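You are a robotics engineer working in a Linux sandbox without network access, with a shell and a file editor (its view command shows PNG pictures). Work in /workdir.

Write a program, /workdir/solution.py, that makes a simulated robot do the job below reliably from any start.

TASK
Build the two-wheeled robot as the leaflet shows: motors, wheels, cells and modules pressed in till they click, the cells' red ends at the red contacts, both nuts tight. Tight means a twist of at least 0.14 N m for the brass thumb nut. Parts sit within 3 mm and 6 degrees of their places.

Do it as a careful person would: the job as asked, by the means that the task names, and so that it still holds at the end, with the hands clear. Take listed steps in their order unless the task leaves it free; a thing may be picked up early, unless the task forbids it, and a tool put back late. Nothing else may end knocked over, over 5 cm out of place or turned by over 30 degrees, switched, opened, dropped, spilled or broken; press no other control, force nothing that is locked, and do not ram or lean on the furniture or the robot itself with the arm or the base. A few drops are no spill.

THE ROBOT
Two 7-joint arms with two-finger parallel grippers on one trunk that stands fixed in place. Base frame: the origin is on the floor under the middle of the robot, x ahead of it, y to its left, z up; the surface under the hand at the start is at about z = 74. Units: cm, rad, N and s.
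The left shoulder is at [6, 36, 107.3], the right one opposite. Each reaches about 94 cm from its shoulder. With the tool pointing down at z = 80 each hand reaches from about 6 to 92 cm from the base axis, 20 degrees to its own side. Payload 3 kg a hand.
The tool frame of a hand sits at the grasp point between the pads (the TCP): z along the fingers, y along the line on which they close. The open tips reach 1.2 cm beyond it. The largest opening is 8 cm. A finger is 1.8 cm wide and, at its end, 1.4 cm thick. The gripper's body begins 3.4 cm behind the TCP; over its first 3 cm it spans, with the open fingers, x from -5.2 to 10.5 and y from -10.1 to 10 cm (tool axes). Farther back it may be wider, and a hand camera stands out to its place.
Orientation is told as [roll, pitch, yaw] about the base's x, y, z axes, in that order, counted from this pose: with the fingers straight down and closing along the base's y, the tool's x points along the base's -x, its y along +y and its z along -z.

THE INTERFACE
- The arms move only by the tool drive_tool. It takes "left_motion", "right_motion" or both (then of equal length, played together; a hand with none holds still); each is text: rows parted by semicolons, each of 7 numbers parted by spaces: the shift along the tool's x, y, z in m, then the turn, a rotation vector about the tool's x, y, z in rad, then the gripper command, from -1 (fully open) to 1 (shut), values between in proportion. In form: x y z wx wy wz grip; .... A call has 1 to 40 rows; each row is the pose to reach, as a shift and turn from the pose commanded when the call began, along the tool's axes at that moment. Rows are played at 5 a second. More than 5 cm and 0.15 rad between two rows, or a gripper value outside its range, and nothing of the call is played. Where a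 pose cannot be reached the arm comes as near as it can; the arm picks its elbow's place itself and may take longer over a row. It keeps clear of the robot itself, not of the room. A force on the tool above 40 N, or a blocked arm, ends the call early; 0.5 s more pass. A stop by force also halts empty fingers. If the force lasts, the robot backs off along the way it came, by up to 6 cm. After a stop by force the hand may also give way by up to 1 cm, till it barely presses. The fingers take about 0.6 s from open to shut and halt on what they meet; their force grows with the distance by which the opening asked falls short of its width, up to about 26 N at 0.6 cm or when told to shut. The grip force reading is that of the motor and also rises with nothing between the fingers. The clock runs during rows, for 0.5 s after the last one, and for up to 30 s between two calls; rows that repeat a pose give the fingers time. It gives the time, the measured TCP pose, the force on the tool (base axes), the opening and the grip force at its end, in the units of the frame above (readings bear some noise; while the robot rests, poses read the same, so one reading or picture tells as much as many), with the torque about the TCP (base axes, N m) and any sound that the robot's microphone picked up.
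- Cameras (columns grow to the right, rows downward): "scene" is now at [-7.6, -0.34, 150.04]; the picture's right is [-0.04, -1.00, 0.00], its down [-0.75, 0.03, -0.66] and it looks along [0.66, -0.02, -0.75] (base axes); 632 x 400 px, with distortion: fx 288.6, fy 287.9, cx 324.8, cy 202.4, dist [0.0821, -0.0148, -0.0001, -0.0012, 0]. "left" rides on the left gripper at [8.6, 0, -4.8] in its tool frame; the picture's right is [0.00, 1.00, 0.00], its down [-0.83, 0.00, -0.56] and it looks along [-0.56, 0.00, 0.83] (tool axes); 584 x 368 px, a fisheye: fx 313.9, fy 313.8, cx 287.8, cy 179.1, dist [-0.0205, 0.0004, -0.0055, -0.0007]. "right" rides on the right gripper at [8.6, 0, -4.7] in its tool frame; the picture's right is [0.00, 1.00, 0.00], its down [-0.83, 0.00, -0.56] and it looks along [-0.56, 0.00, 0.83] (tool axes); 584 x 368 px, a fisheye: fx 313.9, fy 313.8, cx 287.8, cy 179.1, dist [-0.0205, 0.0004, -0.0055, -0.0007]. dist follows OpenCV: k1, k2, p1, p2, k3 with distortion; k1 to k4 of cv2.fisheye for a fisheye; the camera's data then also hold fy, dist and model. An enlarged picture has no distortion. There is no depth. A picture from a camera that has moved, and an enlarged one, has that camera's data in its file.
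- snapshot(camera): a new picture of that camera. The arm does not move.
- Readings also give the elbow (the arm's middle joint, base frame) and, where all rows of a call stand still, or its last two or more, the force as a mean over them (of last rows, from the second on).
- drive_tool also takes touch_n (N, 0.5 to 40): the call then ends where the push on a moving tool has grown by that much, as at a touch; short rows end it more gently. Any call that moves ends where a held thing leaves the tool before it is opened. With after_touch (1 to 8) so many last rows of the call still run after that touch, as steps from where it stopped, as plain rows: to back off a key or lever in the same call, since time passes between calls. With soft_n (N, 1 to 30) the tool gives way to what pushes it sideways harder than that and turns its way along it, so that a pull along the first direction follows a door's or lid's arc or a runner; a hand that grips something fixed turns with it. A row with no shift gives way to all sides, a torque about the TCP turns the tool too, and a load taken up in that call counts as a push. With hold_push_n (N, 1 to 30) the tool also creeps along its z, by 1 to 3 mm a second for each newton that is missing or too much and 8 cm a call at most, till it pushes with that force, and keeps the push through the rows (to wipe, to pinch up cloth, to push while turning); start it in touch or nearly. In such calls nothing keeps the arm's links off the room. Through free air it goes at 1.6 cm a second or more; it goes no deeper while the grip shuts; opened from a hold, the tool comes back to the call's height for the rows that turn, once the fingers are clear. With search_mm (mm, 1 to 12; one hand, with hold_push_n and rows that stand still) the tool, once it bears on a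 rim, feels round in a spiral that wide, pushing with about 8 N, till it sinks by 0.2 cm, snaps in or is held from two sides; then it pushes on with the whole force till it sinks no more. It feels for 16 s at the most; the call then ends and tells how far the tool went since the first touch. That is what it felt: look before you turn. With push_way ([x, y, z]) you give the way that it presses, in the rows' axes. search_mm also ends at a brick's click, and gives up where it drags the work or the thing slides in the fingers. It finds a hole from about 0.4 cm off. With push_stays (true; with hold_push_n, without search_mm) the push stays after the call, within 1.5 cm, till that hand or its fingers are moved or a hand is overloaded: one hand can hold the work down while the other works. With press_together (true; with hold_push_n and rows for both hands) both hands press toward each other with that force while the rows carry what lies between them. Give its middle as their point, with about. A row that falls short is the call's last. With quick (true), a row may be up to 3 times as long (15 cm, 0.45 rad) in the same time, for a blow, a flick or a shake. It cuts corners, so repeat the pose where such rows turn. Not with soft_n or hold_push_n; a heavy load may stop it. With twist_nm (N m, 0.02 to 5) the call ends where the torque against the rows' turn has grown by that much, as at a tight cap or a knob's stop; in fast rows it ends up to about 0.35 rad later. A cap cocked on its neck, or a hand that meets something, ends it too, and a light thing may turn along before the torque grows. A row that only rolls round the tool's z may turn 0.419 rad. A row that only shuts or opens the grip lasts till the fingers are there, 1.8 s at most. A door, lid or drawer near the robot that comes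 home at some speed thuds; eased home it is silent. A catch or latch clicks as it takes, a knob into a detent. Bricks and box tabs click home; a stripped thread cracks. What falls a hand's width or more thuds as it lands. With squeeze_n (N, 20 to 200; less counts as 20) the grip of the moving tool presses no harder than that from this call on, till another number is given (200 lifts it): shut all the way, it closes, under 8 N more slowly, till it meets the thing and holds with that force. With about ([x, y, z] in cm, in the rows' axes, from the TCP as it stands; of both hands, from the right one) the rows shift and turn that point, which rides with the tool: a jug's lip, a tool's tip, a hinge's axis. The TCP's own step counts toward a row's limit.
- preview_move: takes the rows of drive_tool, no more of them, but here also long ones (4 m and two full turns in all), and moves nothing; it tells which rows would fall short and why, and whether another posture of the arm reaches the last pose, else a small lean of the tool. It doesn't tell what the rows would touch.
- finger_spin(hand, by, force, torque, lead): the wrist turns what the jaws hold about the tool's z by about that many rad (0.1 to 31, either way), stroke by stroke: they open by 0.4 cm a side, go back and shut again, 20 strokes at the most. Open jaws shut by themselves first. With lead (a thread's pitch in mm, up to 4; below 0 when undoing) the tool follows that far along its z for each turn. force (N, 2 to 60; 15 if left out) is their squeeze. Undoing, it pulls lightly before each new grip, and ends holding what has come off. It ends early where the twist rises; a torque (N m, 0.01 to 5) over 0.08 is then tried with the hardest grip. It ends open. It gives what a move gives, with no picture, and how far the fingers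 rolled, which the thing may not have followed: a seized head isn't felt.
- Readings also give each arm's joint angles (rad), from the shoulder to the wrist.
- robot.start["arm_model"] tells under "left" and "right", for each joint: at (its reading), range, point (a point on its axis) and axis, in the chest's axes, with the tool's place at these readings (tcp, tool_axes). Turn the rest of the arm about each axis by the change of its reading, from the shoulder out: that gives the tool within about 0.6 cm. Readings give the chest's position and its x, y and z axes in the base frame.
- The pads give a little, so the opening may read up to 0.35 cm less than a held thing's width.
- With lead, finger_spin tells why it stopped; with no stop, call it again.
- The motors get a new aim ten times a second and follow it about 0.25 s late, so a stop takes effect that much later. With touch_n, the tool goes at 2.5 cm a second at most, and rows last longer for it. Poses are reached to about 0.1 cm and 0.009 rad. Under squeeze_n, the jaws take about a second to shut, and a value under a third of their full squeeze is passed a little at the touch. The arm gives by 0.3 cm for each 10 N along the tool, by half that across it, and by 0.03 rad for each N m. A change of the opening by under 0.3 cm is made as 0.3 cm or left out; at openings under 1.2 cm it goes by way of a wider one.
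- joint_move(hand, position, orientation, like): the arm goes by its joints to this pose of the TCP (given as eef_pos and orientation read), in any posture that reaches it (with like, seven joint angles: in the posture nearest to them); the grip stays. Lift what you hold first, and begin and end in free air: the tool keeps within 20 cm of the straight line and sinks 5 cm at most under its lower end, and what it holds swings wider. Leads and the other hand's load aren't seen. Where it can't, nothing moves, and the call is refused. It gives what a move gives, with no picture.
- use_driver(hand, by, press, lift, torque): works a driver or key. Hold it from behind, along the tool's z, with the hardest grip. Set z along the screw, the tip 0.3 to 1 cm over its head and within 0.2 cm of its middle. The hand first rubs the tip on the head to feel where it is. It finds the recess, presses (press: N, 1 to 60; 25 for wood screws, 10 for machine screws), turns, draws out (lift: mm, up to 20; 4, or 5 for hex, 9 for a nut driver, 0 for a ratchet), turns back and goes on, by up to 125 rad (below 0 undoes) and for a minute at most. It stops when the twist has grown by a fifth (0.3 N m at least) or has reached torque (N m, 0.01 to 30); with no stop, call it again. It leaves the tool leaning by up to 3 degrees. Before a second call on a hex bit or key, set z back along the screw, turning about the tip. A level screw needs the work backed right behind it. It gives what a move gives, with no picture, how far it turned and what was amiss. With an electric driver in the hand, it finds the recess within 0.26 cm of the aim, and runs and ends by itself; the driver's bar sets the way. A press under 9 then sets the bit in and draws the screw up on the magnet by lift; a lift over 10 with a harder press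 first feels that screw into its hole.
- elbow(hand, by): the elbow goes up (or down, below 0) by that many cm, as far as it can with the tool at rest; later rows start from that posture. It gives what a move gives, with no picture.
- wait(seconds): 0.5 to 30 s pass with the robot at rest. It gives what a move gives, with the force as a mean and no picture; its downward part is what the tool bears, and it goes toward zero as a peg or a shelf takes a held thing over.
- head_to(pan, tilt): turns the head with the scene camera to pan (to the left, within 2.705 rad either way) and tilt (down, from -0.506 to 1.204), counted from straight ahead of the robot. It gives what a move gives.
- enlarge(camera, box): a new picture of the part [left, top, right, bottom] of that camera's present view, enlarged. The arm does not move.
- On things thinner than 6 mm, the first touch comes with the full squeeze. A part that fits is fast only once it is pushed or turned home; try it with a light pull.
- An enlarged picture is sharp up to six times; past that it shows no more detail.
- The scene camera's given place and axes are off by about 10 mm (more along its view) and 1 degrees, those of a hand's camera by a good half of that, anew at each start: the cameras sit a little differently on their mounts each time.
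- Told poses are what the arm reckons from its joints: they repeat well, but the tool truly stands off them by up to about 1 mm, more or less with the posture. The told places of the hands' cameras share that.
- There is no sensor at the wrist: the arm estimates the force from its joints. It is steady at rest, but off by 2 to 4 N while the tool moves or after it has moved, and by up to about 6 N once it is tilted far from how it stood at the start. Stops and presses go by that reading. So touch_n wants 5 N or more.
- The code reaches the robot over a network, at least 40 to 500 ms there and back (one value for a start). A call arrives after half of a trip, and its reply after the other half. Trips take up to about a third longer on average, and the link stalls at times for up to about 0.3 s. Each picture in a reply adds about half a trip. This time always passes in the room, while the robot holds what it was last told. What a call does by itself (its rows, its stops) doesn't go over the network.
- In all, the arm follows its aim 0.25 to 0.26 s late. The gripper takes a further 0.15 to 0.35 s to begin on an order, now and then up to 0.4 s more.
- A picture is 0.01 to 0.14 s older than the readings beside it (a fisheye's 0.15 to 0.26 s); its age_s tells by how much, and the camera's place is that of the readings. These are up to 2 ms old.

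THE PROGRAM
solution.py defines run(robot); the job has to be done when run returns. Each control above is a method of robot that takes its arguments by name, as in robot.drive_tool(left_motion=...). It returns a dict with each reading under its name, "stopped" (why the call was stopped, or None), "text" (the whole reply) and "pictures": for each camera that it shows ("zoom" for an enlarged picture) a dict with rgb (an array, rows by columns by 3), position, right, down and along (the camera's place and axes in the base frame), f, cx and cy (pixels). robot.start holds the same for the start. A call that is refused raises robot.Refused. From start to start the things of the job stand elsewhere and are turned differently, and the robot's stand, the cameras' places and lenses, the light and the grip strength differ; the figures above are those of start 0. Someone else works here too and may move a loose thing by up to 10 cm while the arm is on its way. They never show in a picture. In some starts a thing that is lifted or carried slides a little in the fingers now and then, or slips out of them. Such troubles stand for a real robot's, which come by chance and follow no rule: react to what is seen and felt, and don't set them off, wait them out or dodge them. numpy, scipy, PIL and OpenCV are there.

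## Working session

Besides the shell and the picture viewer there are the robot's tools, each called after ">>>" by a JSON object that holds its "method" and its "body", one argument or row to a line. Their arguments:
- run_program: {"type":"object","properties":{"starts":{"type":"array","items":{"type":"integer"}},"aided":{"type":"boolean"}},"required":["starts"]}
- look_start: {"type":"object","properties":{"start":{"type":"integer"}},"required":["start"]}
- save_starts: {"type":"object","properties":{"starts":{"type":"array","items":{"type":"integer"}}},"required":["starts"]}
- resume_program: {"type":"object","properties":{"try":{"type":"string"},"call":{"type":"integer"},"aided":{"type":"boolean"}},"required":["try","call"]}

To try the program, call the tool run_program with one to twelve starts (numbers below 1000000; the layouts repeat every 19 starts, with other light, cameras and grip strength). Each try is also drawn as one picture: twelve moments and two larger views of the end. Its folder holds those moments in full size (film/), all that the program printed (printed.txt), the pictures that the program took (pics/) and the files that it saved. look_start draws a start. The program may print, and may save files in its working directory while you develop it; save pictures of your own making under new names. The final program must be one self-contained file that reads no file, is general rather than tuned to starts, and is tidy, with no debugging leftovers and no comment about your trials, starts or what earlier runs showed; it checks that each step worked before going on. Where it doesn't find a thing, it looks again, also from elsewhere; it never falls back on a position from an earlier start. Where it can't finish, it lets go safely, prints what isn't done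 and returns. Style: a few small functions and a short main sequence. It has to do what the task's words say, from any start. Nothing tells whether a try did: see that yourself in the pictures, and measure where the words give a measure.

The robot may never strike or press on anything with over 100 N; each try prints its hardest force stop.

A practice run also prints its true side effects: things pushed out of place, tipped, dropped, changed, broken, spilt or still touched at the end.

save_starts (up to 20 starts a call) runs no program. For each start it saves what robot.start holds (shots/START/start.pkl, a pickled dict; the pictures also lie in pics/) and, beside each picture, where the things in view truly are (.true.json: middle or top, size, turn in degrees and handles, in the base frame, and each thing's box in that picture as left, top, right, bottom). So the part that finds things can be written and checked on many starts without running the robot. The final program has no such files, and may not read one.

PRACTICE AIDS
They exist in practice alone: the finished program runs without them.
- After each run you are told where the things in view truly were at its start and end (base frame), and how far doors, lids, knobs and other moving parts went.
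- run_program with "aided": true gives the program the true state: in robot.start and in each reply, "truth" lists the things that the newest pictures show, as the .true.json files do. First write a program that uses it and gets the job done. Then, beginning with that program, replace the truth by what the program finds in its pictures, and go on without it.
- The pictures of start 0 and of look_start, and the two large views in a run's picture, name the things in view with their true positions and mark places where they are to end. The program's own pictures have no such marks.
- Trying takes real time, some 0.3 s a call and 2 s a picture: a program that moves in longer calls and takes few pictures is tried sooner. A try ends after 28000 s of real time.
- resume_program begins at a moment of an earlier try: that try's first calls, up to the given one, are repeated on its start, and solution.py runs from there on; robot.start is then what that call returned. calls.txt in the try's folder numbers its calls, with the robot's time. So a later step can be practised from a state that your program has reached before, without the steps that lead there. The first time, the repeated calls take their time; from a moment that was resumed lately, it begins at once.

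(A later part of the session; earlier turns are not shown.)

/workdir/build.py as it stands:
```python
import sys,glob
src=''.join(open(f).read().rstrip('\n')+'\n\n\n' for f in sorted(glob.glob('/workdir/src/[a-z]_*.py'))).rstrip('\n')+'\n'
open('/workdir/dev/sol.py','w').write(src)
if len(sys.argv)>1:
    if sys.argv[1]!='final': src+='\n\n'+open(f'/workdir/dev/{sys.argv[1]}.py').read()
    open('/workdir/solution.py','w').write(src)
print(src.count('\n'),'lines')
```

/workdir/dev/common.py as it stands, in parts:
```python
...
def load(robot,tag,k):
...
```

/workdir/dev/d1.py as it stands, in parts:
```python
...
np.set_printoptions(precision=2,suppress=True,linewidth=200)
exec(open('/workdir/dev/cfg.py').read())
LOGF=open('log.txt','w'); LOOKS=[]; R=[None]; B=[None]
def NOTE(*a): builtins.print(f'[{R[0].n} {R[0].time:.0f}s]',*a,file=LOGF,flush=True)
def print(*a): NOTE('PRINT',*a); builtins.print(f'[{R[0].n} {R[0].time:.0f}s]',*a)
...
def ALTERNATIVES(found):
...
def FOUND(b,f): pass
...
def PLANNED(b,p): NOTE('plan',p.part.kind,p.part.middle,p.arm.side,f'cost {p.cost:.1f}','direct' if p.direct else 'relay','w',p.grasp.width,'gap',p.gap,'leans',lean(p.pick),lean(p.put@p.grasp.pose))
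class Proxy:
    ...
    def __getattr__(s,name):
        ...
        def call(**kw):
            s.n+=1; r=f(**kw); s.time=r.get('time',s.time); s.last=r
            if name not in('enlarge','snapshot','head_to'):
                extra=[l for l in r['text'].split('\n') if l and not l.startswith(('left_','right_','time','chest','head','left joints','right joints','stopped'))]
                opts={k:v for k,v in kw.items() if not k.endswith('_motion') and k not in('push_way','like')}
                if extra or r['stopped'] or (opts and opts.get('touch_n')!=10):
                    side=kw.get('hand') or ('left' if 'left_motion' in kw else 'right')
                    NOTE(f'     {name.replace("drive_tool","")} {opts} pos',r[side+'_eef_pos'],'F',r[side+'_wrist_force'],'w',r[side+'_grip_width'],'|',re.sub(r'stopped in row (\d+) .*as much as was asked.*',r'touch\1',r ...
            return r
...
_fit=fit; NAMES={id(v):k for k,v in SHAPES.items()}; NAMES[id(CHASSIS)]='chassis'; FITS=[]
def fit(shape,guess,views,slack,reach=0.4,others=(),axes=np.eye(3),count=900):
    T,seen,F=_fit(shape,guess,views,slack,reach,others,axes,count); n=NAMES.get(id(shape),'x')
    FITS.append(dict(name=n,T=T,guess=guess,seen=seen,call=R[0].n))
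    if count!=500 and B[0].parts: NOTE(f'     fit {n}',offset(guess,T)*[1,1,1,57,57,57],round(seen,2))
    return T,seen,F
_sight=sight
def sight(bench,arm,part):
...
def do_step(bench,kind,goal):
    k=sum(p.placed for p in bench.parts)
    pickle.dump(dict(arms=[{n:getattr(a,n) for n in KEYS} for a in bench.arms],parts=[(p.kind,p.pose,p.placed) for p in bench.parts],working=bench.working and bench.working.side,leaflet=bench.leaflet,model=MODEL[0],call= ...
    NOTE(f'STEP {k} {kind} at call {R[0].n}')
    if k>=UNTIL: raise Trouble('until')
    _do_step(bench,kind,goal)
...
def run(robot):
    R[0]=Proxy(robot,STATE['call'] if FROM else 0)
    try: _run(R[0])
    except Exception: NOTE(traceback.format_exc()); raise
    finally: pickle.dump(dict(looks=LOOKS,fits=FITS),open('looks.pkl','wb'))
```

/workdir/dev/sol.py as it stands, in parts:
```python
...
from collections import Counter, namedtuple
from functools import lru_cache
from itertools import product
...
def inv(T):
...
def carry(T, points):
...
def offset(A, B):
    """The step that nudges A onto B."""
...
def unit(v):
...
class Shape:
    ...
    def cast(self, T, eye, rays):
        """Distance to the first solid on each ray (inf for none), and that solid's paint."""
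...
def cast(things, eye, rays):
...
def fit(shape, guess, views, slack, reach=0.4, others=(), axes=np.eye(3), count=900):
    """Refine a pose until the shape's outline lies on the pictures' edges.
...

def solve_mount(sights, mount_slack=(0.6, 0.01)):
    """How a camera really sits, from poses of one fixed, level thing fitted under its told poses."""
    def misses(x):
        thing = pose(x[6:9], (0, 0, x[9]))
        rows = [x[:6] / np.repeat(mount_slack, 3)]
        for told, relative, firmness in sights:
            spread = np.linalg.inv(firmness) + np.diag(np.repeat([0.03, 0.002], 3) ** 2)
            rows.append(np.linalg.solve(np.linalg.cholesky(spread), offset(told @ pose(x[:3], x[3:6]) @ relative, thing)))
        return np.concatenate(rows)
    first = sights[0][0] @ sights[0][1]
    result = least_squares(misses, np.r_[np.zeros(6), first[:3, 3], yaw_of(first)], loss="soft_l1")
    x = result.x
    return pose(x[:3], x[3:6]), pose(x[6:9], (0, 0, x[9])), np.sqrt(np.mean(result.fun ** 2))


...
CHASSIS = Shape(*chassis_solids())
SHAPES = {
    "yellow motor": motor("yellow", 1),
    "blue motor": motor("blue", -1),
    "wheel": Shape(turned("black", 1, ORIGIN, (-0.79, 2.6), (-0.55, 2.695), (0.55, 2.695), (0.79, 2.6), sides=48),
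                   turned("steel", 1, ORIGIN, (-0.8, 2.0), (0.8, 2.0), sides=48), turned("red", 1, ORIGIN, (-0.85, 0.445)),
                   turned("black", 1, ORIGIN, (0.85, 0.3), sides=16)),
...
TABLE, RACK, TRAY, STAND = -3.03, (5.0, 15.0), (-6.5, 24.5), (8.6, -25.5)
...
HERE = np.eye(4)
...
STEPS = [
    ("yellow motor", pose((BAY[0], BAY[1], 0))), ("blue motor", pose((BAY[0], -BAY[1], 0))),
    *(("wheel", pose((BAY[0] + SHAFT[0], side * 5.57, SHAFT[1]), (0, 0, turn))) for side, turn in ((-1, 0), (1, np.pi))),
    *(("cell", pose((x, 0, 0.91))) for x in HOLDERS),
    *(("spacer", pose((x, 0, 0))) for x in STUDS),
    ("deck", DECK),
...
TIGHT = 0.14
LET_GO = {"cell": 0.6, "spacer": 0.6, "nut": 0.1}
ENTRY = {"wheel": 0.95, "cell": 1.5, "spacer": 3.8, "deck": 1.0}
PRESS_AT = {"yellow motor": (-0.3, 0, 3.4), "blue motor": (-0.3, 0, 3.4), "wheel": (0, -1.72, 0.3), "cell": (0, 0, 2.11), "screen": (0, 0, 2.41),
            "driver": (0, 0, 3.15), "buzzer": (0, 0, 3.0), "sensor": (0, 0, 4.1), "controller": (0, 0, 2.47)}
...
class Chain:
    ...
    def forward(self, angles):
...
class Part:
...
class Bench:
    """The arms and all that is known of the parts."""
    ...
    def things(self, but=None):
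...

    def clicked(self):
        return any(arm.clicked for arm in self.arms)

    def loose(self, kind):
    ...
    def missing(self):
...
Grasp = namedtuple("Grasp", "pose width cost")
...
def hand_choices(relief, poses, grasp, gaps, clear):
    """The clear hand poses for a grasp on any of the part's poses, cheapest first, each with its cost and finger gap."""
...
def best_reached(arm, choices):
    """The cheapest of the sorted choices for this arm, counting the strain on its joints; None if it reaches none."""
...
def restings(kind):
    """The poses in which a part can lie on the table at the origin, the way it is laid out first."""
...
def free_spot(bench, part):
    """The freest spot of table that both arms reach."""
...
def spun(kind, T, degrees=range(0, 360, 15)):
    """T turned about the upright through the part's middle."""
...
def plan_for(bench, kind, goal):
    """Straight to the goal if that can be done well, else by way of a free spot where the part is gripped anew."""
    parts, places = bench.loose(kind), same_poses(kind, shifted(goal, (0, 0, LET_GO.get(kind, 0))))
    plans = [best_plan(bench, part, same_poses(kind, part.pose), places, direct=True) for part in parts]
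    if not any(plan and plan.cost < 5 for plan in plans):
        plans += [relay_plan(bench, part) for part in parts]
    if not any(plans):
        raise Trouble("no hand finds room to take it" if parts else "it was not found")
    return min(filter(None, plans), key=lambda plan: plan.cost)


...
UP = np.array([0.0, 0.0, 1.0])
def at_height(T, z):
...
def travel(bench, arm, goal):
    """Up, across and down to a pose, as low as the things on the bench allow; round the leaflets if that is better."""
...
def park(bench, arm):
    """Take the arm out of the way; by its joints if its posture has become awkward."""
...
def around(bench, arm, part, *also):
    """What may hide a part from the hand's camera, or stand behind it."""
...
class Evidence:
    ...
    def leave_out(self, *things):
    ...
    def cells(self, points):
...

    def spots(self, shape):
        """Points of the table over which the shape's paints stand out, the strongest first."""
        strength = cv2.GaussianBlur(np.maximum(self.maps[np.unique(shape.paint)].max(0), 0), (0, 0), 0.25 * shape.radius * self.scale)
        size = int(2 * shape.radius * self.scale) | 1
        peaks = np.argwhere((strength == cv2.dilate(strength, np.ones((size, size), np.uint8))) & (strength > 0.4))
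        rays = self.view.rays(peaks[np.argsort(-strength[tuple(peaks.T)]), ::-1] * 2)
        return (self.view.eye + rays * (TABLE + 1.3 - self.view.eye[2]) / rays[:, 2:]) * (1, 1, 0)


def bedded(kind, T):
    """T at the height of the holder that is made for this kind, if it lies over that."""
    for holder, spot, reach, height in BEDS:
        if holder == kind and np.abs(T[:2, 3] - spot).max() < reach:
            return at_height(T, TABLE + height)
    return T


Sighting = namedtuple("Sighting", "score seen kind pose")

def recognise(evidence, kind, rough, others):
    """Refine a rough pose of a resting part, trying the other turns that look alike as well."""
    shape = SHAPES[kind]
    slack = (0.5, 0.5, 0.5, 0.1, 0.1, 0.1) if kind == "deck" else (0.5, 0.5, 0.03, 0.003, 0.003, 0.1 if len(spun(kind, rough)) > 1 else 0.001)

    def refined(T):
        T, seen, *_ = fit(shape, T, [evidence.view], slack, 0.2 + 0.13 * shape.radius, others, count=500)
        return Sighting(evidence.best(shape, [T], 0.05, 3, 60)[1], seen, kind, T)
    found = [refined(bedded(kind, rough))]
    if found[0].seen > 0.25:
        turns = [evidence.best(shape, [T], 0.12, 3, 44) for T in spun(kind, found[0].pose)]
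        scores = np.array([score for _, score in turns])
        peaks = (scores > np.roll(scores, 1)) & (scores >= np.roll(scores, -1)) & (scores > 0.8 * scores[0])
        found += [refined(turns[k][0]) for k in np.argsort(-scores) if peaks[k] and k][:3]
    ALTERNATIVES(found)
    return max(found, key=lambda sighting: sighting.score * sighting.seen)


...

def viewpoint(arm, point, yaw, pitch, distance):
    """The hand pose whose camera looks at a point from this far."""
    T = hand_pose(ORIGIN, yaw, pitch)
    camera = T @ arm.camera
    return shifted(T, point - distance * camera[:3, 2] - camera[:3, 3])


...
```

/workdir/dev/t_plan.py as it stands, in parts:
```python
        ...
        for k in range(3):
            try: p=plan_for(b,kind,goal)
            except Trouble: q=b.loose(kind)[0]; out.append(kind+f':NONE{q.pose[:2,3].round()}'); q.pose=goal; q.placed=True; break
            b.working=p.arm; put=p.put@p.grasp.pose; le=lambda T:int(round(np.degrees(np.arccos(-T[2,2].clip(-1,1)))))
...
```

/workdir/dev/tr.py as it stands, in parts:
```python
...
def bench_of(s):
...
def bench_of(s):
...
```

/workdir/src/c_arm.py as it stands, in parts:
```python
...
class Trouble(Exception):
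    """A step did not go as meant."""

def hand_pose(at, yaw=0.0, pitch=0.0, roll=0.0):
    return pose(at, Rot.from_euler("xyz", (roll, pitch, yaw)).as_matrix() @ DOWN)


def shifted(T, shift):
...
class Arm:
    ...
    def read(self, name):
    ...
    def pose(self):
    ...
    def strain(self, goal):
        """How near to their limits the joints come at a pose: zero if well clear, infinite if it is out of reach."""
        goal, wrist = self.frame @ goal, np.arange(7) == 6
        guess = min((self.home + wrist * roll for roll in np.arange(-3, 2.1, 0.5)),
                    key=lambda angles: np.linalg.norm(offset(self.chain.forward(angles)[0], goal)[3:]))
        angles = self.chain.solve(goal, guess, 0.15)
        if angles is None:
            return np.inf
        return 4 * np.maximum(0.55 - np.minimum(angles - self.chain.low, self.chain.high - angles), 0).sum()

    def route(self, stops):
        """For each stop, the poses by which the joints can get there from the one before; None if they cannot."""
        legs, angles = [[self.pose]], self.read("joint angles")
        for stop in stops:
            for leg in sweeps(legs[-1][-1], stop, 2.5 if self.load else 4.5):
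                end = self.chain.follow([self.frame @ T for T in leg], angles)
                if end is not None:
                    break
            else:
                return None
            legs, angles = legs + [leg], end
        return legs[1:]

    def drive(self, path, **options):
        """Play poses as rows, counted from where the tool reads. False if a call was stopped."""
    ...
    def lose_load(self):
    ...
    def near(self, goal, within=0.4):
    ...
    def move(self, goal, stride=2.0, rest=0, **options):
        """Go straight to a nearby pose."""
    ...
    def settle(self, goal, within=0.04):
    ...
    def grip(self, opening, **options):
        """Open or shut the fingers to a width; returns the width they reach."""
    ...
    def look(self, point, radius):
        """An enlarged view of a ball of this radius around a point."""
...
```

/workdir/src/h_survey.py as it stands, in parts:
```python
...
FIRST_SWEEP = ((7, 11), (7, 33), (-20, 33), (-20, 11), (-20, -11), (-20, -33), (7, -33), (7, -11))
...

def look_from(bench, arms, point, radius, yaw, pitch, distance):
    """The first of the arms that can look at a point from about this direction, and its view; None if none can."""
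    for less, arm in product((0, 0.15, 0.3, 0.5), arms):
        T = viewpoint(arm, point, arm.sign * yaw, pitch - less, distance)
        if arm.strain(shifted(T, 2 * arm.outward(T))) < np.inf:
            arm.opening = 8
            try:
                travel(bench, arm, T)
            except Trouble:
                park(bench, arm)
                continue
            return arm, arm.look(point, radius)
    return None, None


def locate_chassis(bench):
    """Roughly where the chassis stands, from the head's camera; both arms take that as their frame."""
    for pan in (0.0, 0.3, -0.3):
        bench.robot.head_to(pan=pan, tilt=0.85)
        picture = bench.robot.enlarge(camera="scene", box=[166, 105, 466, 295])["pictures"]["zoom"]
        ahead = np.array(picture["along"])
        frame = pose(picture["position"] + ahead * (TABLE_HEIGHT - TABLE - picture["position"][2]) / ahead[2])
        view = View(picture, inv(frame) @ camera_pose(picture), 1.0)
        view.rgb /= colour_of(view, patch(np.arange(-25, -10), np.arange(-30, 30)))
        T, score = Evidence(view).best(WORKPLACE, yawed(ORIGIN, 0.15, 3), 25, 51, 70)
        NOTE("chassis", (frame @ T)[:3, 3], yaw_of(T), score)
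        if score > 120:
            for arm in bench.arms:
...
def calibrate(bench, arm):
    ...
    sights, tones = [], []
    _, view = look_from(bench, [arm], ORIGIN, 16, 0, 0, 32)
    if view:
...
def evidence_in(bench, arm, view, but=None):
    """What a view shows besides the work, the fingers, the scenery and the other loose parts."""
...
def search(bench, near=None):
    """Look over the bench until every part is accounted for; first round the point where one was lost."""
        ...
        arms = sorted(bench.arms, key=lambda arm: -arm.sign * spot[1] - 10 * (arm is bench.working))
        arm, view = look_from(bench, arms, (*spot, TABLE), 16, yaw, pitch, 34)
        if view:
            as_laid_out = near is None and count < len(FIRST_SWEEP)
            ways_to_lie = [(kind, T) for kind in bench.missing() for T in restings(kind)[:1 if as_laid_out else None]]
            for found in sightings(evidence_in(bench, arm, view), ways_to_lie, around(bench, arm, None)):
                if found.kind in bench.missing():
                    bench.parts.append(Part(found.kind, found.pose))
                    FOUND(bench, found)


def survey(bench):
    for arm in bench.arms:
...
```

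```bash
cd /workdir; python - <<'EOF'
def sub(f,a,b):
    s=open(f'src/{f}.py').read(); assert s.count(a)==1,(f,a,s.count(a)); open(f'src/{f}.py','w').write(s.replace(a,b))
def between(f,a,b,new):
    s=open(f'src/{f}.py').read(); i=s.index(a); j=s.index(b,i) if b else len(s); open(f'src/{f}.py','w').write(s[:i]+new+s[j:])
sub('a_vis','def solve_mount','''def surest(firm, *loose):
    """The fit that kept to what was expected, unless one of the others explains clearly more of the picture."""
    best = max((firm, *loose), key=lambda found: found.support)
    return best if best.support > 1.2 * firm.support else firm


def solve_mount''')
between('g_find','    def spots','def bedded','''    def spots(self, shape, things):
        """Shifts from the table's origin to where the shape's paints stand out, on the table or on one of the things."""
        strength = cv2.GaussianBlur(np.maximum(self.maps[np.unique(shape.paint)].max(0), 0), (0, 0), 0.25 * shape.radius * self.scale)
        size, eye = int(2 * shape.radius * self.scale) | 1, self.view.eye
        peaks = np.argwhere((strength == cv2.dilate(strength, np.ones((size, size), np.uint8))) & (strength > 0.4))
        rays = self.view.rays(peaks[np.argsort(-strength[tuple(peaks.T)])[:6], ::-1] * 2)
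        for ray, depth in zip(rays, cast(things, eye, rays)[0]):
            for level in {TABLE, max(TABLE, eye[2] + depth * ray[2])}:
                x, y, _ = eye + ray * (level + 1.3 - eye[2]) / ray[2]
                if -40 < x < 28 and abs(y) < 52:
                    yield x, y, level - TABLE


''')
between('g_find','def recognise','def viewpoint','''def recognise(evidence, kind, rough, others, tumbled):
    """Refine a rough pose of a resting part, trying the other turns that look alike as well."""
    shape, askew = SHAPES[kind], (0.5, 0.5, 0.5, 0.15, 0.15, 0.15)
    flat = (0.5, 0.5, 0.03, 0.003, 0.003, 0.1 if len(spun(kind, rough)) > 1 else 0.001)
    slacks = [askew] if kind == "deck" else [flat, askew] if tumbled else [flat]

    def refined(T):
        T, seen, *_ = surest(*(fit(shape, T, [evidence.view], slack, 0.2 + 0.13 * shape.radius, others, count=500) for slack in slacks))
        return Sighting(evidence.best(shape, [T], 0.05, 3, 60)[1], seen, kind, T)
    found = [refined(bedded(kind, rough))]
    if found[0].seen > 0.25:
        turns = [evidence.best(shape, [T], 0.12, 3, 44) for T in spun(kind, found[0].pose)]
        scores = np.array([score for _, score in turns])
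        peaks = (scores > np.roll(scores, 1)) & (scores >= np.roll(scores, -1)) & (scores > 0.8 * scores[0])
        found += [refined(turns[k][0]) for k in np.argsort(-scores) if peaks[k] and k][:3]
    ALTERNATIVES(found)
    best = max(found, key=lambda sighting: sighting.score * sighting.seen)
    if kind == "wheel":
        return best._replace(pose=evidence.best(shape, [best.pose, best.pose @ pose(turn=(0, 0, np.pi))], 0, 1, 150)[0])
    return best


def sightings(evidence, kinds, others, tumbled):
    """The parts of the given kinds that a view shows: lying as they were laid out, or tumbled in any way."""
    rough = []
    for kind in kinds:
        shape = SHAPES[kind]
        for spot, T in product(evidence.spots(shape, others if tumbled else ()), restings(kind)[:None if tumbled else 1]):
            found, score = evidence.best(shape, spun(kind, shifted(T, spot)), 0.7 * shape.radius, 15, 18)
            rough.append(Sighting(score, 0, kind, found))
    for score, _, kind, T in sorted(rough, key=lambda sighting: -sighting.score):
        shape = SHAPES[kind]
        if evidence.best(shape, [T], 0, 1, 18)[1] > max(0.6 * score, 0.35 * shape.radius ** 2):
            found = recognise(evidence, kind, T, others, tumbled)
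            whole = evidence.open[evidence.cells(carry(found.pose, shape.wires))].mean()
            LOG(found, whole)
            if found.seen > 0.45:
                evidence.leave_out((shape, found.pose))
                if whole > 0.85:
                    yield found


''')
between('h_survey','def look_from','def locate_chassis','''def face(bench, arms, point, yaw, pitch, distance):
    """Bring the first of the arms that can do it to look at a point from about this direction. Returns that arm, or None."""
    for less, arm in product((0, 0.15, 0.3, 0.5), arms):
        T = viewpoint(arm, point, arm.sign * yaw, pitch - less, distance)
        if arm.strain(shifted(T, 2 * arm.outward(T))) < np.inf:
            arm.opening = 8
            try:
                travel(bench, arm, T)
                return arm
            except Trouble:
                park(bench, arm)
    return None


def look_from(bench, arms, point, radius, *direction):
    arm = face(bench, arms, point, *direction)
    return arm and arm.look(point, radius)


''')
s=open('src/h_survey.py').read().replace('_, view = look_from','view = look_from'); open('src/h_survey.py','w').write(s)
between('h_survey','        arm, view = look_from','def survey','''        view = look_from(bench, arms, (*spot, TABLE), 16, yaw, pitch, 34)
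        if view:
            arm, tumbled = bench.working, near is not None or count >= len(FIRST_SWEEP)
            for found in sightings(evidence_in(bench, arm, view), bench.missing(), around(bench, arm, None), tumbled):
                if found.kind in bench.missing():
                    bench.parts.append(Part(found.kind, found.pose))
                    FOUND(bench, found)


''')
open('src/i_steps.py','w').write('''# ---------------------------------------------------------------- measuring from close by

def sight(bench, arm, part):
    """Measure a loose part anew."""
    evidence = evidence_in(bench, arm, arm.look(part.middle, part.shape.radius + 1.5), but=part)
    rough = evidence.best(part.shape, spun(part.kind, part.pose, range(-30, 31, 10)), 1.0, 11, 30)[0]
    found = recognise(evidence, part.kind, rough, around(bench, arm, part), tumbled=True)
    if found.seen < 0.4:
        raise Trouble("it is not where it was")
    part.pose = found.pose


def measure(bench, arm, part, expected, *other_guesses):
    """From one picture: the fit of a part near its expected pose, and how far the work under it is displaced."""
    decks = [(p.shape, p.pose) for p in bench.parts if p.kind == "deck" and p.placed]
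    base, at = (decks or [(CHASSIS, HERE)])[0]
    view, others = arm.look(carry(expected, part.shape.middle), max(part.shape.radius + 1.5, 4.5)), around(bench, arm, part, base)

    def fitted(guess, slack, reach):
        return fit(part.shape, guess, [view], slack, reach, others + [(base, at)], arm.pose[:3, :3], 600)
    found = surest(fitted(expected, (0.05, 0.05, 0.04, 0.002, 0.002, 0.003), 0.2),
                   *(fitted(guess, (0.3, 0.1, 0.3, 0.02, 0.1, 0.02), 0.5) for guess in (expected, *other_guesses)))
    work = fit(base, at, [view], (0.15, 0.15, 0.1, 0.003, 0.003, 0.01), 0.25, others + [(part.shape, found.pose)])
    return found, work.pose @ inv(at)


def measure_hold(bench, arm):
    """Learn how the load sits in the fingers, where it may have slid. Returns how far the work is displaced."""
    slid = [shifted(arm.pose @ pose(turn=(0, tilt, 0)) @ inv(arm.hold), -sunk * UP) for sunk, tilt in product((0, 0.7, 1.4), (0, -0.3, 0.3))]
    found, shift = measure(bench, arm, arm.load, *slid)
    if found.seen < 0.25 or arm.width < 0.5:
        raise Trouble("it is not seen in the fingers")
    arm.hold = inv(found.pose) @ arm.pose
    return shift


def apart(A, B, distance, angle):
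    miss = offset(A, B)
    return np.linalg.norm(miss[:3]) > distance or np.linalg.norm(miss[3:]) > angle


# ---------------------------------------------------------------- taking and putting down

def take(bench, plan):
    """Grip and lift the planned part. False if a close look has made the plan out of date."""
    arm, part, planned = plan.arm, plan.part, plan.part.pose
    arm.opening = min(8, plan.grasp.width + 2 * plan.gap)
    travel(bench, arm, shifted(plan.pick, 5.5 * UP))
    sight(bench, arm, part)
    if apart(planned, part.pose, 0.4, 0.06):
        return False
    pick = part.pose @ inv(planned) @ plan.pick
    arm.move(shifted(pick, 2.5 * UP))
    if not arm.move(pick, 0.5, touch_n=10) and not arm.near(pick, 0.3):
        raise Trouble("the fingers met something")
    arm.settle(pick, 0.08)
    hold = inv(part.pose) @ arm.pose
    if not -0.4 < arm.grip(0) - plan.grasp.width < 0.25 + (plan.gap > 1):
        raise Trouble("it was not gripped as meant")
    arm.load, arm.hold = part, hold
    if not arm.move(shifted(pick, 2.5 * UP), 0.6):
        raise Trouble("it did not come up")
    return True


def bring(bench, arm, place, short):
    """Carry the load to a little short of a place, and make sure that the hand still finds room there."""
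    hold = arm.hold
    travel(bench, arm, shifted(place @ hold, short))
    measure_hold(bench, arm)
    if apart(hold, arm.hold, 0.3, 0.08):
        if not hand_choices(bench.relief(but=arm.load), place[None], Grasp(arm.hold, arm.width, 0), (0.25,), 0):
            raise Trouble("it has slid too far in the fingers")


def let_go(arm):
    if arm.load:
        arm.lose_load()
    arm.grip(arm.width + 0.6)
    arm.move(shifted(arm.pose, 3 * UP), 0.75)


def set_down(bench, arm, place):
    """Lower the load until it rests at about this pose."""
    part = arm.load
    bring(bench, arm, place, 2 * UP)
    arm.move(shifted(place @ arm.hold, 0.8 * UP))
    arm.move(shifted(place @ arm.hold, -0.1 * UP), 0.2, touch_n=6)
    let_go(arm)
    part.pose = place


def release(bench):
    """Free the working hand: what it still holds is laid on a free spot, or failing that lowered where it is."""
    arm = bench.working
    if arm and arm.load:
        part = arm.load
        place = shifted(part.pose, free_spot(bench, part) - part.middle)
        try:
            return set_down(bench, arm, shifted(place, UP * (TABLE - carry(place, part.shape.points)[:, 2].min())))
        except Trouble:
            with suppress(Trouble):
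                arm.move(at_height(arm.pose, TABLE + 2), 0.5, touch_n=6)
    if arm:
        let_go(arm)


# ---------------------------------------------------------------- mounting

def way_in(kind, goal):
    return goal[:3, 1] if kind == "wheel" else -UP


def line_up(bench, arm, goal):
    """Hold the load just outside its seat. Returns the hand's pose for the seated part."""
    kind, shift = arm.load.kind, HERE
    ahead = -way_in(kind, goal) * (ENTRY.get(kind, 0.7) + 0.45)
    hover, let_go_at = shifted(goal, ahead), shifted(goal, UP * LET_GO.get(kind, 0))
    bring(bench, arm, let_go_at, hover[:3, 3] - let_go_at[:3, 3] + 1.5 * UP)
    for _ in range(4):
        arm.settle(shift @ hover @ arm.hold, 0.06)
        shift = measure_hold(bench, arm)
        if not apart(arm.pose @ inv(arm.hold), shift @ hover, 0.2, 0.03):
            arm.settle(shift @ hover @ arm.hold)
            return shift @ goal @ arm.hold
    raise Trouble("it could not be lined up")


def short_of(arm, end, way):
    return offset(arm.pose, end)[:3] @ way


def slide_in(arm, end, way, beyond):
    """Go along the way until the part bears; where it meets a rim early, feel for the hole."""
    arm.move(shifted(end, beyond * way), 0.2, touch_n=8)
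    if short_of(arm, end, way) > 0.4:
        arm.drive([arm.pose] * 10, hold_push_n=10, search_mm=3, push_way=(way @ arm.pose[:3, :3]).tolist())
        arm.move(shifted(end, beyond * way + np.cross(way, np.cross(offset(end, arm.pose)[:3], way))), 0.2, touch_n=6)
    if short_of(arm, end, way) > 0.4 and not arm.clicked:
        arm.move(shifted(arm.pose, -1.2 * way), 0.4)
        raise Trouble("it does not go in")


def push(arm, way, force):
    """Press along the way, unless a click has been heard. The aim is slanted to undo the arm's sideways give."""
    outward = unit(arm.outward(arm.pose) * (1, 1, 0))
    aim = way + 0.4 * (outward @ way * UP + UP @ way * outward)
    if not arm.clicked:
        arm.move(shifted(arm.pose, (0.8 + force / 20) * aim), 0.15, touch_n=force)


def press(bench, part, goal):
    """Press a part home with the shut fingertips of either hand."""
    way, relief = way_in(part.kind, goal), bench.relief(but=part)
    tips = [Grasp(hand_pose(PRESS_AT[part.kind], yaw), 0.0, 0) for yaw in np.radians((90, 270) if part.kind == "wheel" else range(0, 360, 90))]
    choices = sorted((c for tip in tips for c in hand_choices(relief, goal[None], tip, (0,), 0.1)), key=lambda choice: choice[0])
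    for arm in sorted(bench.arms, key=lambda arm: arm is not bench.working):
        choice = best_reached(arm, choices)
        if choice:
            arm.opening = 0
            travel(bench, arm, shifted(choice[1], -1.2 * way))
            arm.settle(shifted(choice[1], -1.0 * way))
            arm.move(shifted(choice[1], 0.4 * way), 0.25, touch_n=8)
            for force in (22, 34):
                push(arm, way, force)
            arm.move(shifted(choice[1], -1.0 * way), 0.5)
            arm.opening = 4
            arm.move(shifted(arm.pose, 3 * UP), rest=3)
            return
    raise Trouble("no hand finds room to press it home")


def bears_twist(arm):
    """Turn the nut on with the hardest grip till the fingers slip, and let go. Whether it bore more than counts as tight."""
    start = arm.pose
    turns = [start @ pose(turn=(0, 0, angle)) for angle in np.arange(0.04, 0.7, 0.04)]
    arm.grip(0)
    bore = not arm.drive(turns[:12], twist_nm=TIGHT + 0.04)
    arm.move(turns[-1])
    arm.grip(arm.width + 0.9)
    arm.move(start)
    return bore


def screw_on(arm, end):
    """Run a nut down its stud and tighten it."""
    arm.move(end, 0.15, touch_n=6)
    height = short_of(arm, end, -UP)
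    NOTE("nut height", height)
    if abs(height - 0.5) > 0.25:
        arm.move(shifted(arm.pose, 1.2 * UP), 0.4)
        raise Trouble("it does not meet the thread")
    arm.load = None
    for _ in range(8):
        arm.reply = arm.robot.finger_spin(hand=arm.side, by=14 if height > 0.05 else 5, force=15, torque=0.18, lead=0.7)
        height -= 0.1 * arm.reply["fingers rolled"] / (2 * np.pi)
        seated, arm.opening = arm.reply["stopped"] or height < -0.05, arm.width
        arm.settle(pose(end[:3, 3] + (max(height, 0) + 0.1) * UP, arm.pose[:3, :3]), 0.06)
        if seated and height < 0.2:
            travel_round(arm, shifted(end, 0.1 * UP))
            bore = [bears_twist(arm) for _ in range(3)]
            NOTE("twist", bore, height)
            if sum(bore) >= 2:
                return
    raise Halt("a nut does not get tight")


def insert(bench, plan, goal):
    """Bring the held part into its seat and let go of it."""
    arm, kind, seat = plan.arm, plan.part.kind, shifted(plan.put, -UP * LET_GO.get(plan.part.kind, 0))
    end, way = line_up(bench, arm, seat), way_in(kind, seat)
    if kind == "nut":
        screw_on(arm, end)
    elif kind in ("cell", "spacer", "deck"):
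        slide_in(arm, shifted(end, UP * LET_GO.get(kind, 0)), way, 0.0)
    else:
        slide_in(arm, end, way, 0.4)
        NOTE("short", short_of(arm, end, way))
        push(arm, way, 22)
    let_go(arm)
    plan.part.pose = goal


def height_in_seat(bench, part, goal):
    """How far a part stands out of its seat, or None if it is not in it. A view that says no is checked from elsewhere."""
    way, middle = way_in(part.kind, goal), carry(goal, part.shape.middle)
    arms = sorted(bench.arms, key=lambda arm: arm is not bench.working)
    for yaw in (None, 0.9, -0.9):
        arm = bench.working if yaw is None else face(bench, arms, middle, yaw, -0.1, 18)
        if arm:
            found, shift = measure(bench, arm, part, goal, shifted(goal, -0.5 * way))
            height = offset(found.pose, shift @ goal)[:3] @ way
            NOTE("check", part.kind, offset(shift @ goal, found.pose) * (1, 1, 1, 57, 57, 57), round(found.seen, 2), bench.clicked())
            if found.seen > 0.33 and height < 0.9 and not apart(shifted(found.pose, height * way), shift @ goal, 0.25, 0.1 + 0.2 * abs(height)):
                return height
    return None


def secure(bench, part, goal):
    """Whether a part sits in its place; if it has to click and has not, it is pressed home first."""
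    for _ in range(3):
        height = height_in_seat(bench, part, goal)
        if height is None:
            return False
        if part.kind not in PRESS_AT or bench.clicked():
            return height < 0.25
        press(bench, part, goal)
    return False


# ---------------------------------------------------------------- the job

def find_again(bench, part):
    """Look for a part that is astray; for all loose parts if none is named or things keep going wrong."""
    if part is None or bench.failures["left"] + bench.failures["right"] in (3, 6):
        bench.parts = [part for part in bench.parts if part.placed]
        search(bench)
    else:
        bench.parts.remove(part)
        search(bench, part.middle)


def attempt(bench, plan, goal):
    """Carry out a plan. Whether its part now sits at the goal."""
    if not take(bench, plan):
        return False
    if not plan.direct:
        set_down(bench, plan.arm, plan.put)
        return False
    for arm in bench.arms:
        arm.clicked = False
    insert(bench, plan, goal)
    if not secure(bench, plan.part, goal):
        raise Trouble("it does not sit in its place")
    return True


def do_step(bench, kind, goal):
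    """Get one part to its place, finding it anew and starting afresh whenever something goes wrong."""
    bench.failures.clear()
    for _ in range(14):
        plan = None
        try:
            plan = plan_for(bench, kind, goal)
            PLANNED(bench, plan)
            if attempt(bench, plan, goal):
                plan.part.placed = True
                return
        except Trouble as trouble:
            print(f"{kind}: {trouble}")
            release(bench)
            bench.failures.update((plan.arm.side, id(plan.grasp)) if plan else ())
            find_again(bench, plan and plan.part)
    raise Halt(f"the {kind} could not be mounted")


def run(robot):
    bench, remaining = Bench(robot), list(STEPS)
    try:
        survey(bench)
        while remaining:
            do_step(bench, *remaining[0])
            remaining.pop(0)
    except (Halt, Trouble, robot.Refused) as trouble:
        print(f"Stopped: {trouble}. Not done: {', '.join(kind for kind, _ in remaining)}.")
        release(bench)
    if bench.working:
        park(bench, bench.working)
''')
sub('c_arm','''def hand_pose(''','''class Halt(Exception):
    """The job cannot be finished."""


def hand_pose(''')
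sub('a_vis','from functools','from contextlib import suppress\nfrom functools')
EOF
```

```text
(no output)
```

```bash
cd /workdir; python - <<'EOF'
def sub(f,a,b):
    s=open(f'src/{f}.py').read(); assert s.count(a)==1,(f,a,s.count(a)); open(f'src/{f}.py','w').write(s.replace(a,b))
def between(f,a,b,new):
    s=open(f'src/{f}.py').read(); i=s.index(a); j=s.index(b,i) if b else len(s); open(f'src/{f}.py','w').write(s[:i]+new+s[j:])
sub('i_steps','''            travel_round(arm, shifted(end, 0.1 * UP))
''','')
sub('i_steps','''    start = arm.pose
    turns = [start @ pose(turn=(0, 0, angle)) for angle in np.arange(0.04, 0.7, 0.04)]
    arm.grip(0)
''','''    start = arm.pose @ pose(turn=(0, 0, min(0, arm.read("joint angles")[6] - arm.chain.low[6] - 0.9)))
    turns = [start @ pose(turn=(0, 0, angle)) for angle in np.arange(0.04, 0.7, 0.04)]
    arm.settle(start, 0.1)
    arm.grip(0)
''')
between('i_steps','def secure','def run','''def secure(bench, part, goal):
    """Whether a part sits in its place; one that has to click and has not yet is pressed home."""
    if part.kind not in PRESS_AT:
        return height_in_seat(bench, part, goal) < 0.25
    for _ in range(2):
        if not bench.clicked and height_in_seat(bench, part, goal) < 0.9:
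            press(bench, part, goal)
    return bench.clicked


# ---------------------------------------------------------------- the job

def attempt(bench, plan, goal):
    """Carry out a plan. Whether its part now sits at the goal."""
    if not take(bench, plan):
        return False
    if not plan.direct:
        set_down(bench, plan.arm, plan.put)
        return False
    insert(bench, plan, goal)
    if not secure(bench, plan.part, goal):
        raise (Halt if plan.part.kind == "nut" else Trouble)("it does not sit in its place")
    return True


def recover(bench, part, goal):
    """Free the hand and find a part again, or all loose parts if things keep going wrong. Whether it is at its goal after all."""
    release(bench)
    if part and np.linalg.norm(part.pose[:3, 3] - goal[:3, 3]) < 8 and secure(bench, part, goal):
        return True
    if part and (bench.failures["left"] + bench.failures["right"]) % 3:
        bench.parts.remove(part)
        search(bench, part.middle)
    else:
        bench.parts = [part for part in bench.parts if part.placed]
        search(bench)
    return False


def do_step(bench, kind, goal):
    """Get one part to its place, starting afresh whenever something goes wrong."""
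    bench.begin_step()
    plan, troubled = None, False
    for _ in range(14):
        try:
            if troubled and recover(bench, plan and plan.part, goal):
                break
            plan, troubled = plan_for(bench, kind, goal), False
            if plan is None:
                raise Trouble("no hand finds room to take it" if bench.loose(kind) else "it is not found")
            PLANNED(bench, plan)
            if attempt(bench, plan, goal):
                break
        except Trouble as trouble:
            print(f"{kind}: {trouble}")
            bench.failures.update((plan.arm.side, id(plan.grasp)) if plan else ())
            troubled = True
    else:
        raise Halt(f"the {kind} could not be mounted")
    plan.part.pose, plan.part.placed = goal, True


''')
sub('i_steps','''    """How far a part stands out of its seat, or None if it is not in it.''','''    """How far a part stands out of its seat; infinite if it is not in it.''')
sub('i_steps','''                return height
    return None''','''                return height
    return np.inf''')
sub('i_steps','bench.clicked())','bench.clicked)')
sub('d_bench','''    def clicked(self):
''','''    def begin_step(self):
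        self.failures.clear()
        for arm in self.arms:
            arm.clicked = False

    @property
    def clicked(self):
''')
between('e_plan','    if not any(plans):',None,'''    return min(filter(None, plans), key=lambda plan: plan.cost, default=None)
''')
s=open('dev/d1.py').read()
s=s.replace('''    T,seen,F=_fit(shape,guess,views,slack,reach,others,axes,count); n=NAMES.get(id(shape),'x')
''','''    r=_fit(shape,guess,views,slack,reach,others,axes,count); n=NAMES.get(id(shape),'x'); T,seen=r[:2]
''').replace('''    if count!=500 and B[0].parts: NOTE(f'     fit {n}',offset(guess,T)*[1,1,1,57,57,57],round(seen,2))
    return T,seen,F
''','''    return r
_measure=measure
def measure(bench,arm,part,expected,*o):
    found,shift=_measure(bench,arm,part,expected,*o); d=offset(expected,found.pose)*[1,1,1,57,57,57]
    NOTE('     meas',part.kind,d,f'seen {found.seen:.2f} sup {found.support:.0f} work',offset(HERE,shift)[[0,1,2,5]]*[1,1,1,57],'SLID' if np.linalg.norm(d[:3])>0.3 or np.linalg.norm(d[3:])>3 else ''); return found,shift
''').replace("if k>=UNTIL: raise Trouble('until')","if k>=UNTIL: raise Halt('until')").replace("            s.n+=1; r=f(**kw)","            if s.n>MAXCALLS: raise SystemExit('too many calls')\n            s.n+=1; r=f(**kw)").replace("    except Exception: NOTE","    except SystemExit: print('too many calls')\n    except Exception: NOTE")
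s=s.replace("extra=[l for l in r['text'].split('\\n') if l and not l.startswith(('left_','right_','time','chest','head','left joints','right joints','stopped'))]","extra=[l for l in r['text'].split('\\n') if l and not l.startswith(('left_','right_','time','chest','head','left joints','right joints','stopped','stops so far'))]")
open('dev/d1.py','w').write(s)
open('dev/cfg.py','w').write('FROM=None; UNTIL=16; MAXCALLS=1000')
s=open('dev/t_plan.py').read().replace('''            try: p=plan_for(b,kind,goal)
            except Trouble: q''','''            p=plan_for(b,kind,goal)
            if p is None: q''');open('dev/t_plan.py','w').write(s)
EOF
python build.py d1; python -m pyflakes dev/sol.py 2>&1 | grep -v "NOTE\|LOG\|ALTERN\|FOUND\|PLANNED"; cd dev; python -c "
from tr import *
b=bench_of(0)
for a in b.arms: T,p,ax=a.chain.forward(a.home); print(ax[6]@T[:3,2])"
```

```text
1630 lines
python3.13: No module named pyflakes
-1.0000002499990097
1.0000000499990067
```

```bash
cd /workdir; python - <<'EOF'
def sub(f,a,b):
    s=open(f'src/{f}.py').read(); assert s.count(a)==1,(f,a,s.count(a)); open(f'src/{f}.py','w').write(s.replace(a,b))
sub('c_arm','''        goal, wrist = self.frame @ goal, np.arange(7) == 6
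        guess = min((self.home + wrist * roll for roll in np.arange(-3, 2.1, 0.5)),
''','''        goal = self.frame @ goal
        guess = min((np.r_[self.home[:6], roll] for roll in np.linspace(self.chain.low[6], self.chain.high[6], 10)[1:-1]),
''')
sub('c_arm','''    def route(self''','''    def roll_left(self):
        """How much farther the wrist can roll about the tool's z."""
        roll = self.read("joint angles")[6]
        return roll - self.chain.low[6] if self.side == "left" else self.chain.high[6] - roll

    def route(self''')
sub('i_steps','arm.read("joint angles")[6] - arm.chain.low[6] - 0.9','arm.roll_left() - 0.9')
EOF
python build.py d1; cd dev; python -c "
from tr import *
b=bench_of(0)
for a in b.arms: print(a.chain.low,a.chain.high,a.home)"; python t_plan.py 3; cat > lg.py <<'EOF'
import sys,glob,re
for d in sorted(glob.glob(f'/workdir/runs/{int(sys.argv[1]):03d}_start*'),key=lambda d:int(d.split('start')[-1])):
    L=open(d+'/log.txt').read().split('\n'); print('==',d.split('/')[-1],[l for l in L if 'STEP' in l][-1:],L[-2][:14])
    for l in L:
        if re.search(sys.argv[2] if len(sys.argv)>2 else 'PRINT|SLID|Traceback|Error|passed its limit|thud|crack',l): print('  ',l[:int(sys.argv[3]) if len(sys.argv)>3 else 170])
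EOF
```

```text
1635 lines
[-2.862 -1.728 -2.862  0.105 -2.862 -0.576 -3.648] [2.862 1.728 2.862 3.037 2.862 3.124 2.077] [ 0.079  0.037  0.065  1.951 -0.002  1.155  0.147]
[-2.862 -1.728 -2.862  0.105 -2.862 -0.576 -3.648] [2.862 1.728 2.862 3.037 2.862 3.124 2.077] [ 0.244  0.009  0.073  2.107 -0.002  1.026  0.319]
3 27s blue m~:R6.9 wheel:R1.3(10,10) cell:L2.7 nut~:L4.9(10,10) screen:R3.5(10,10) buzzer~:R5.6(10,10) sensor~:R20.2(30,30) sensor~:L11.1(30,60)
```

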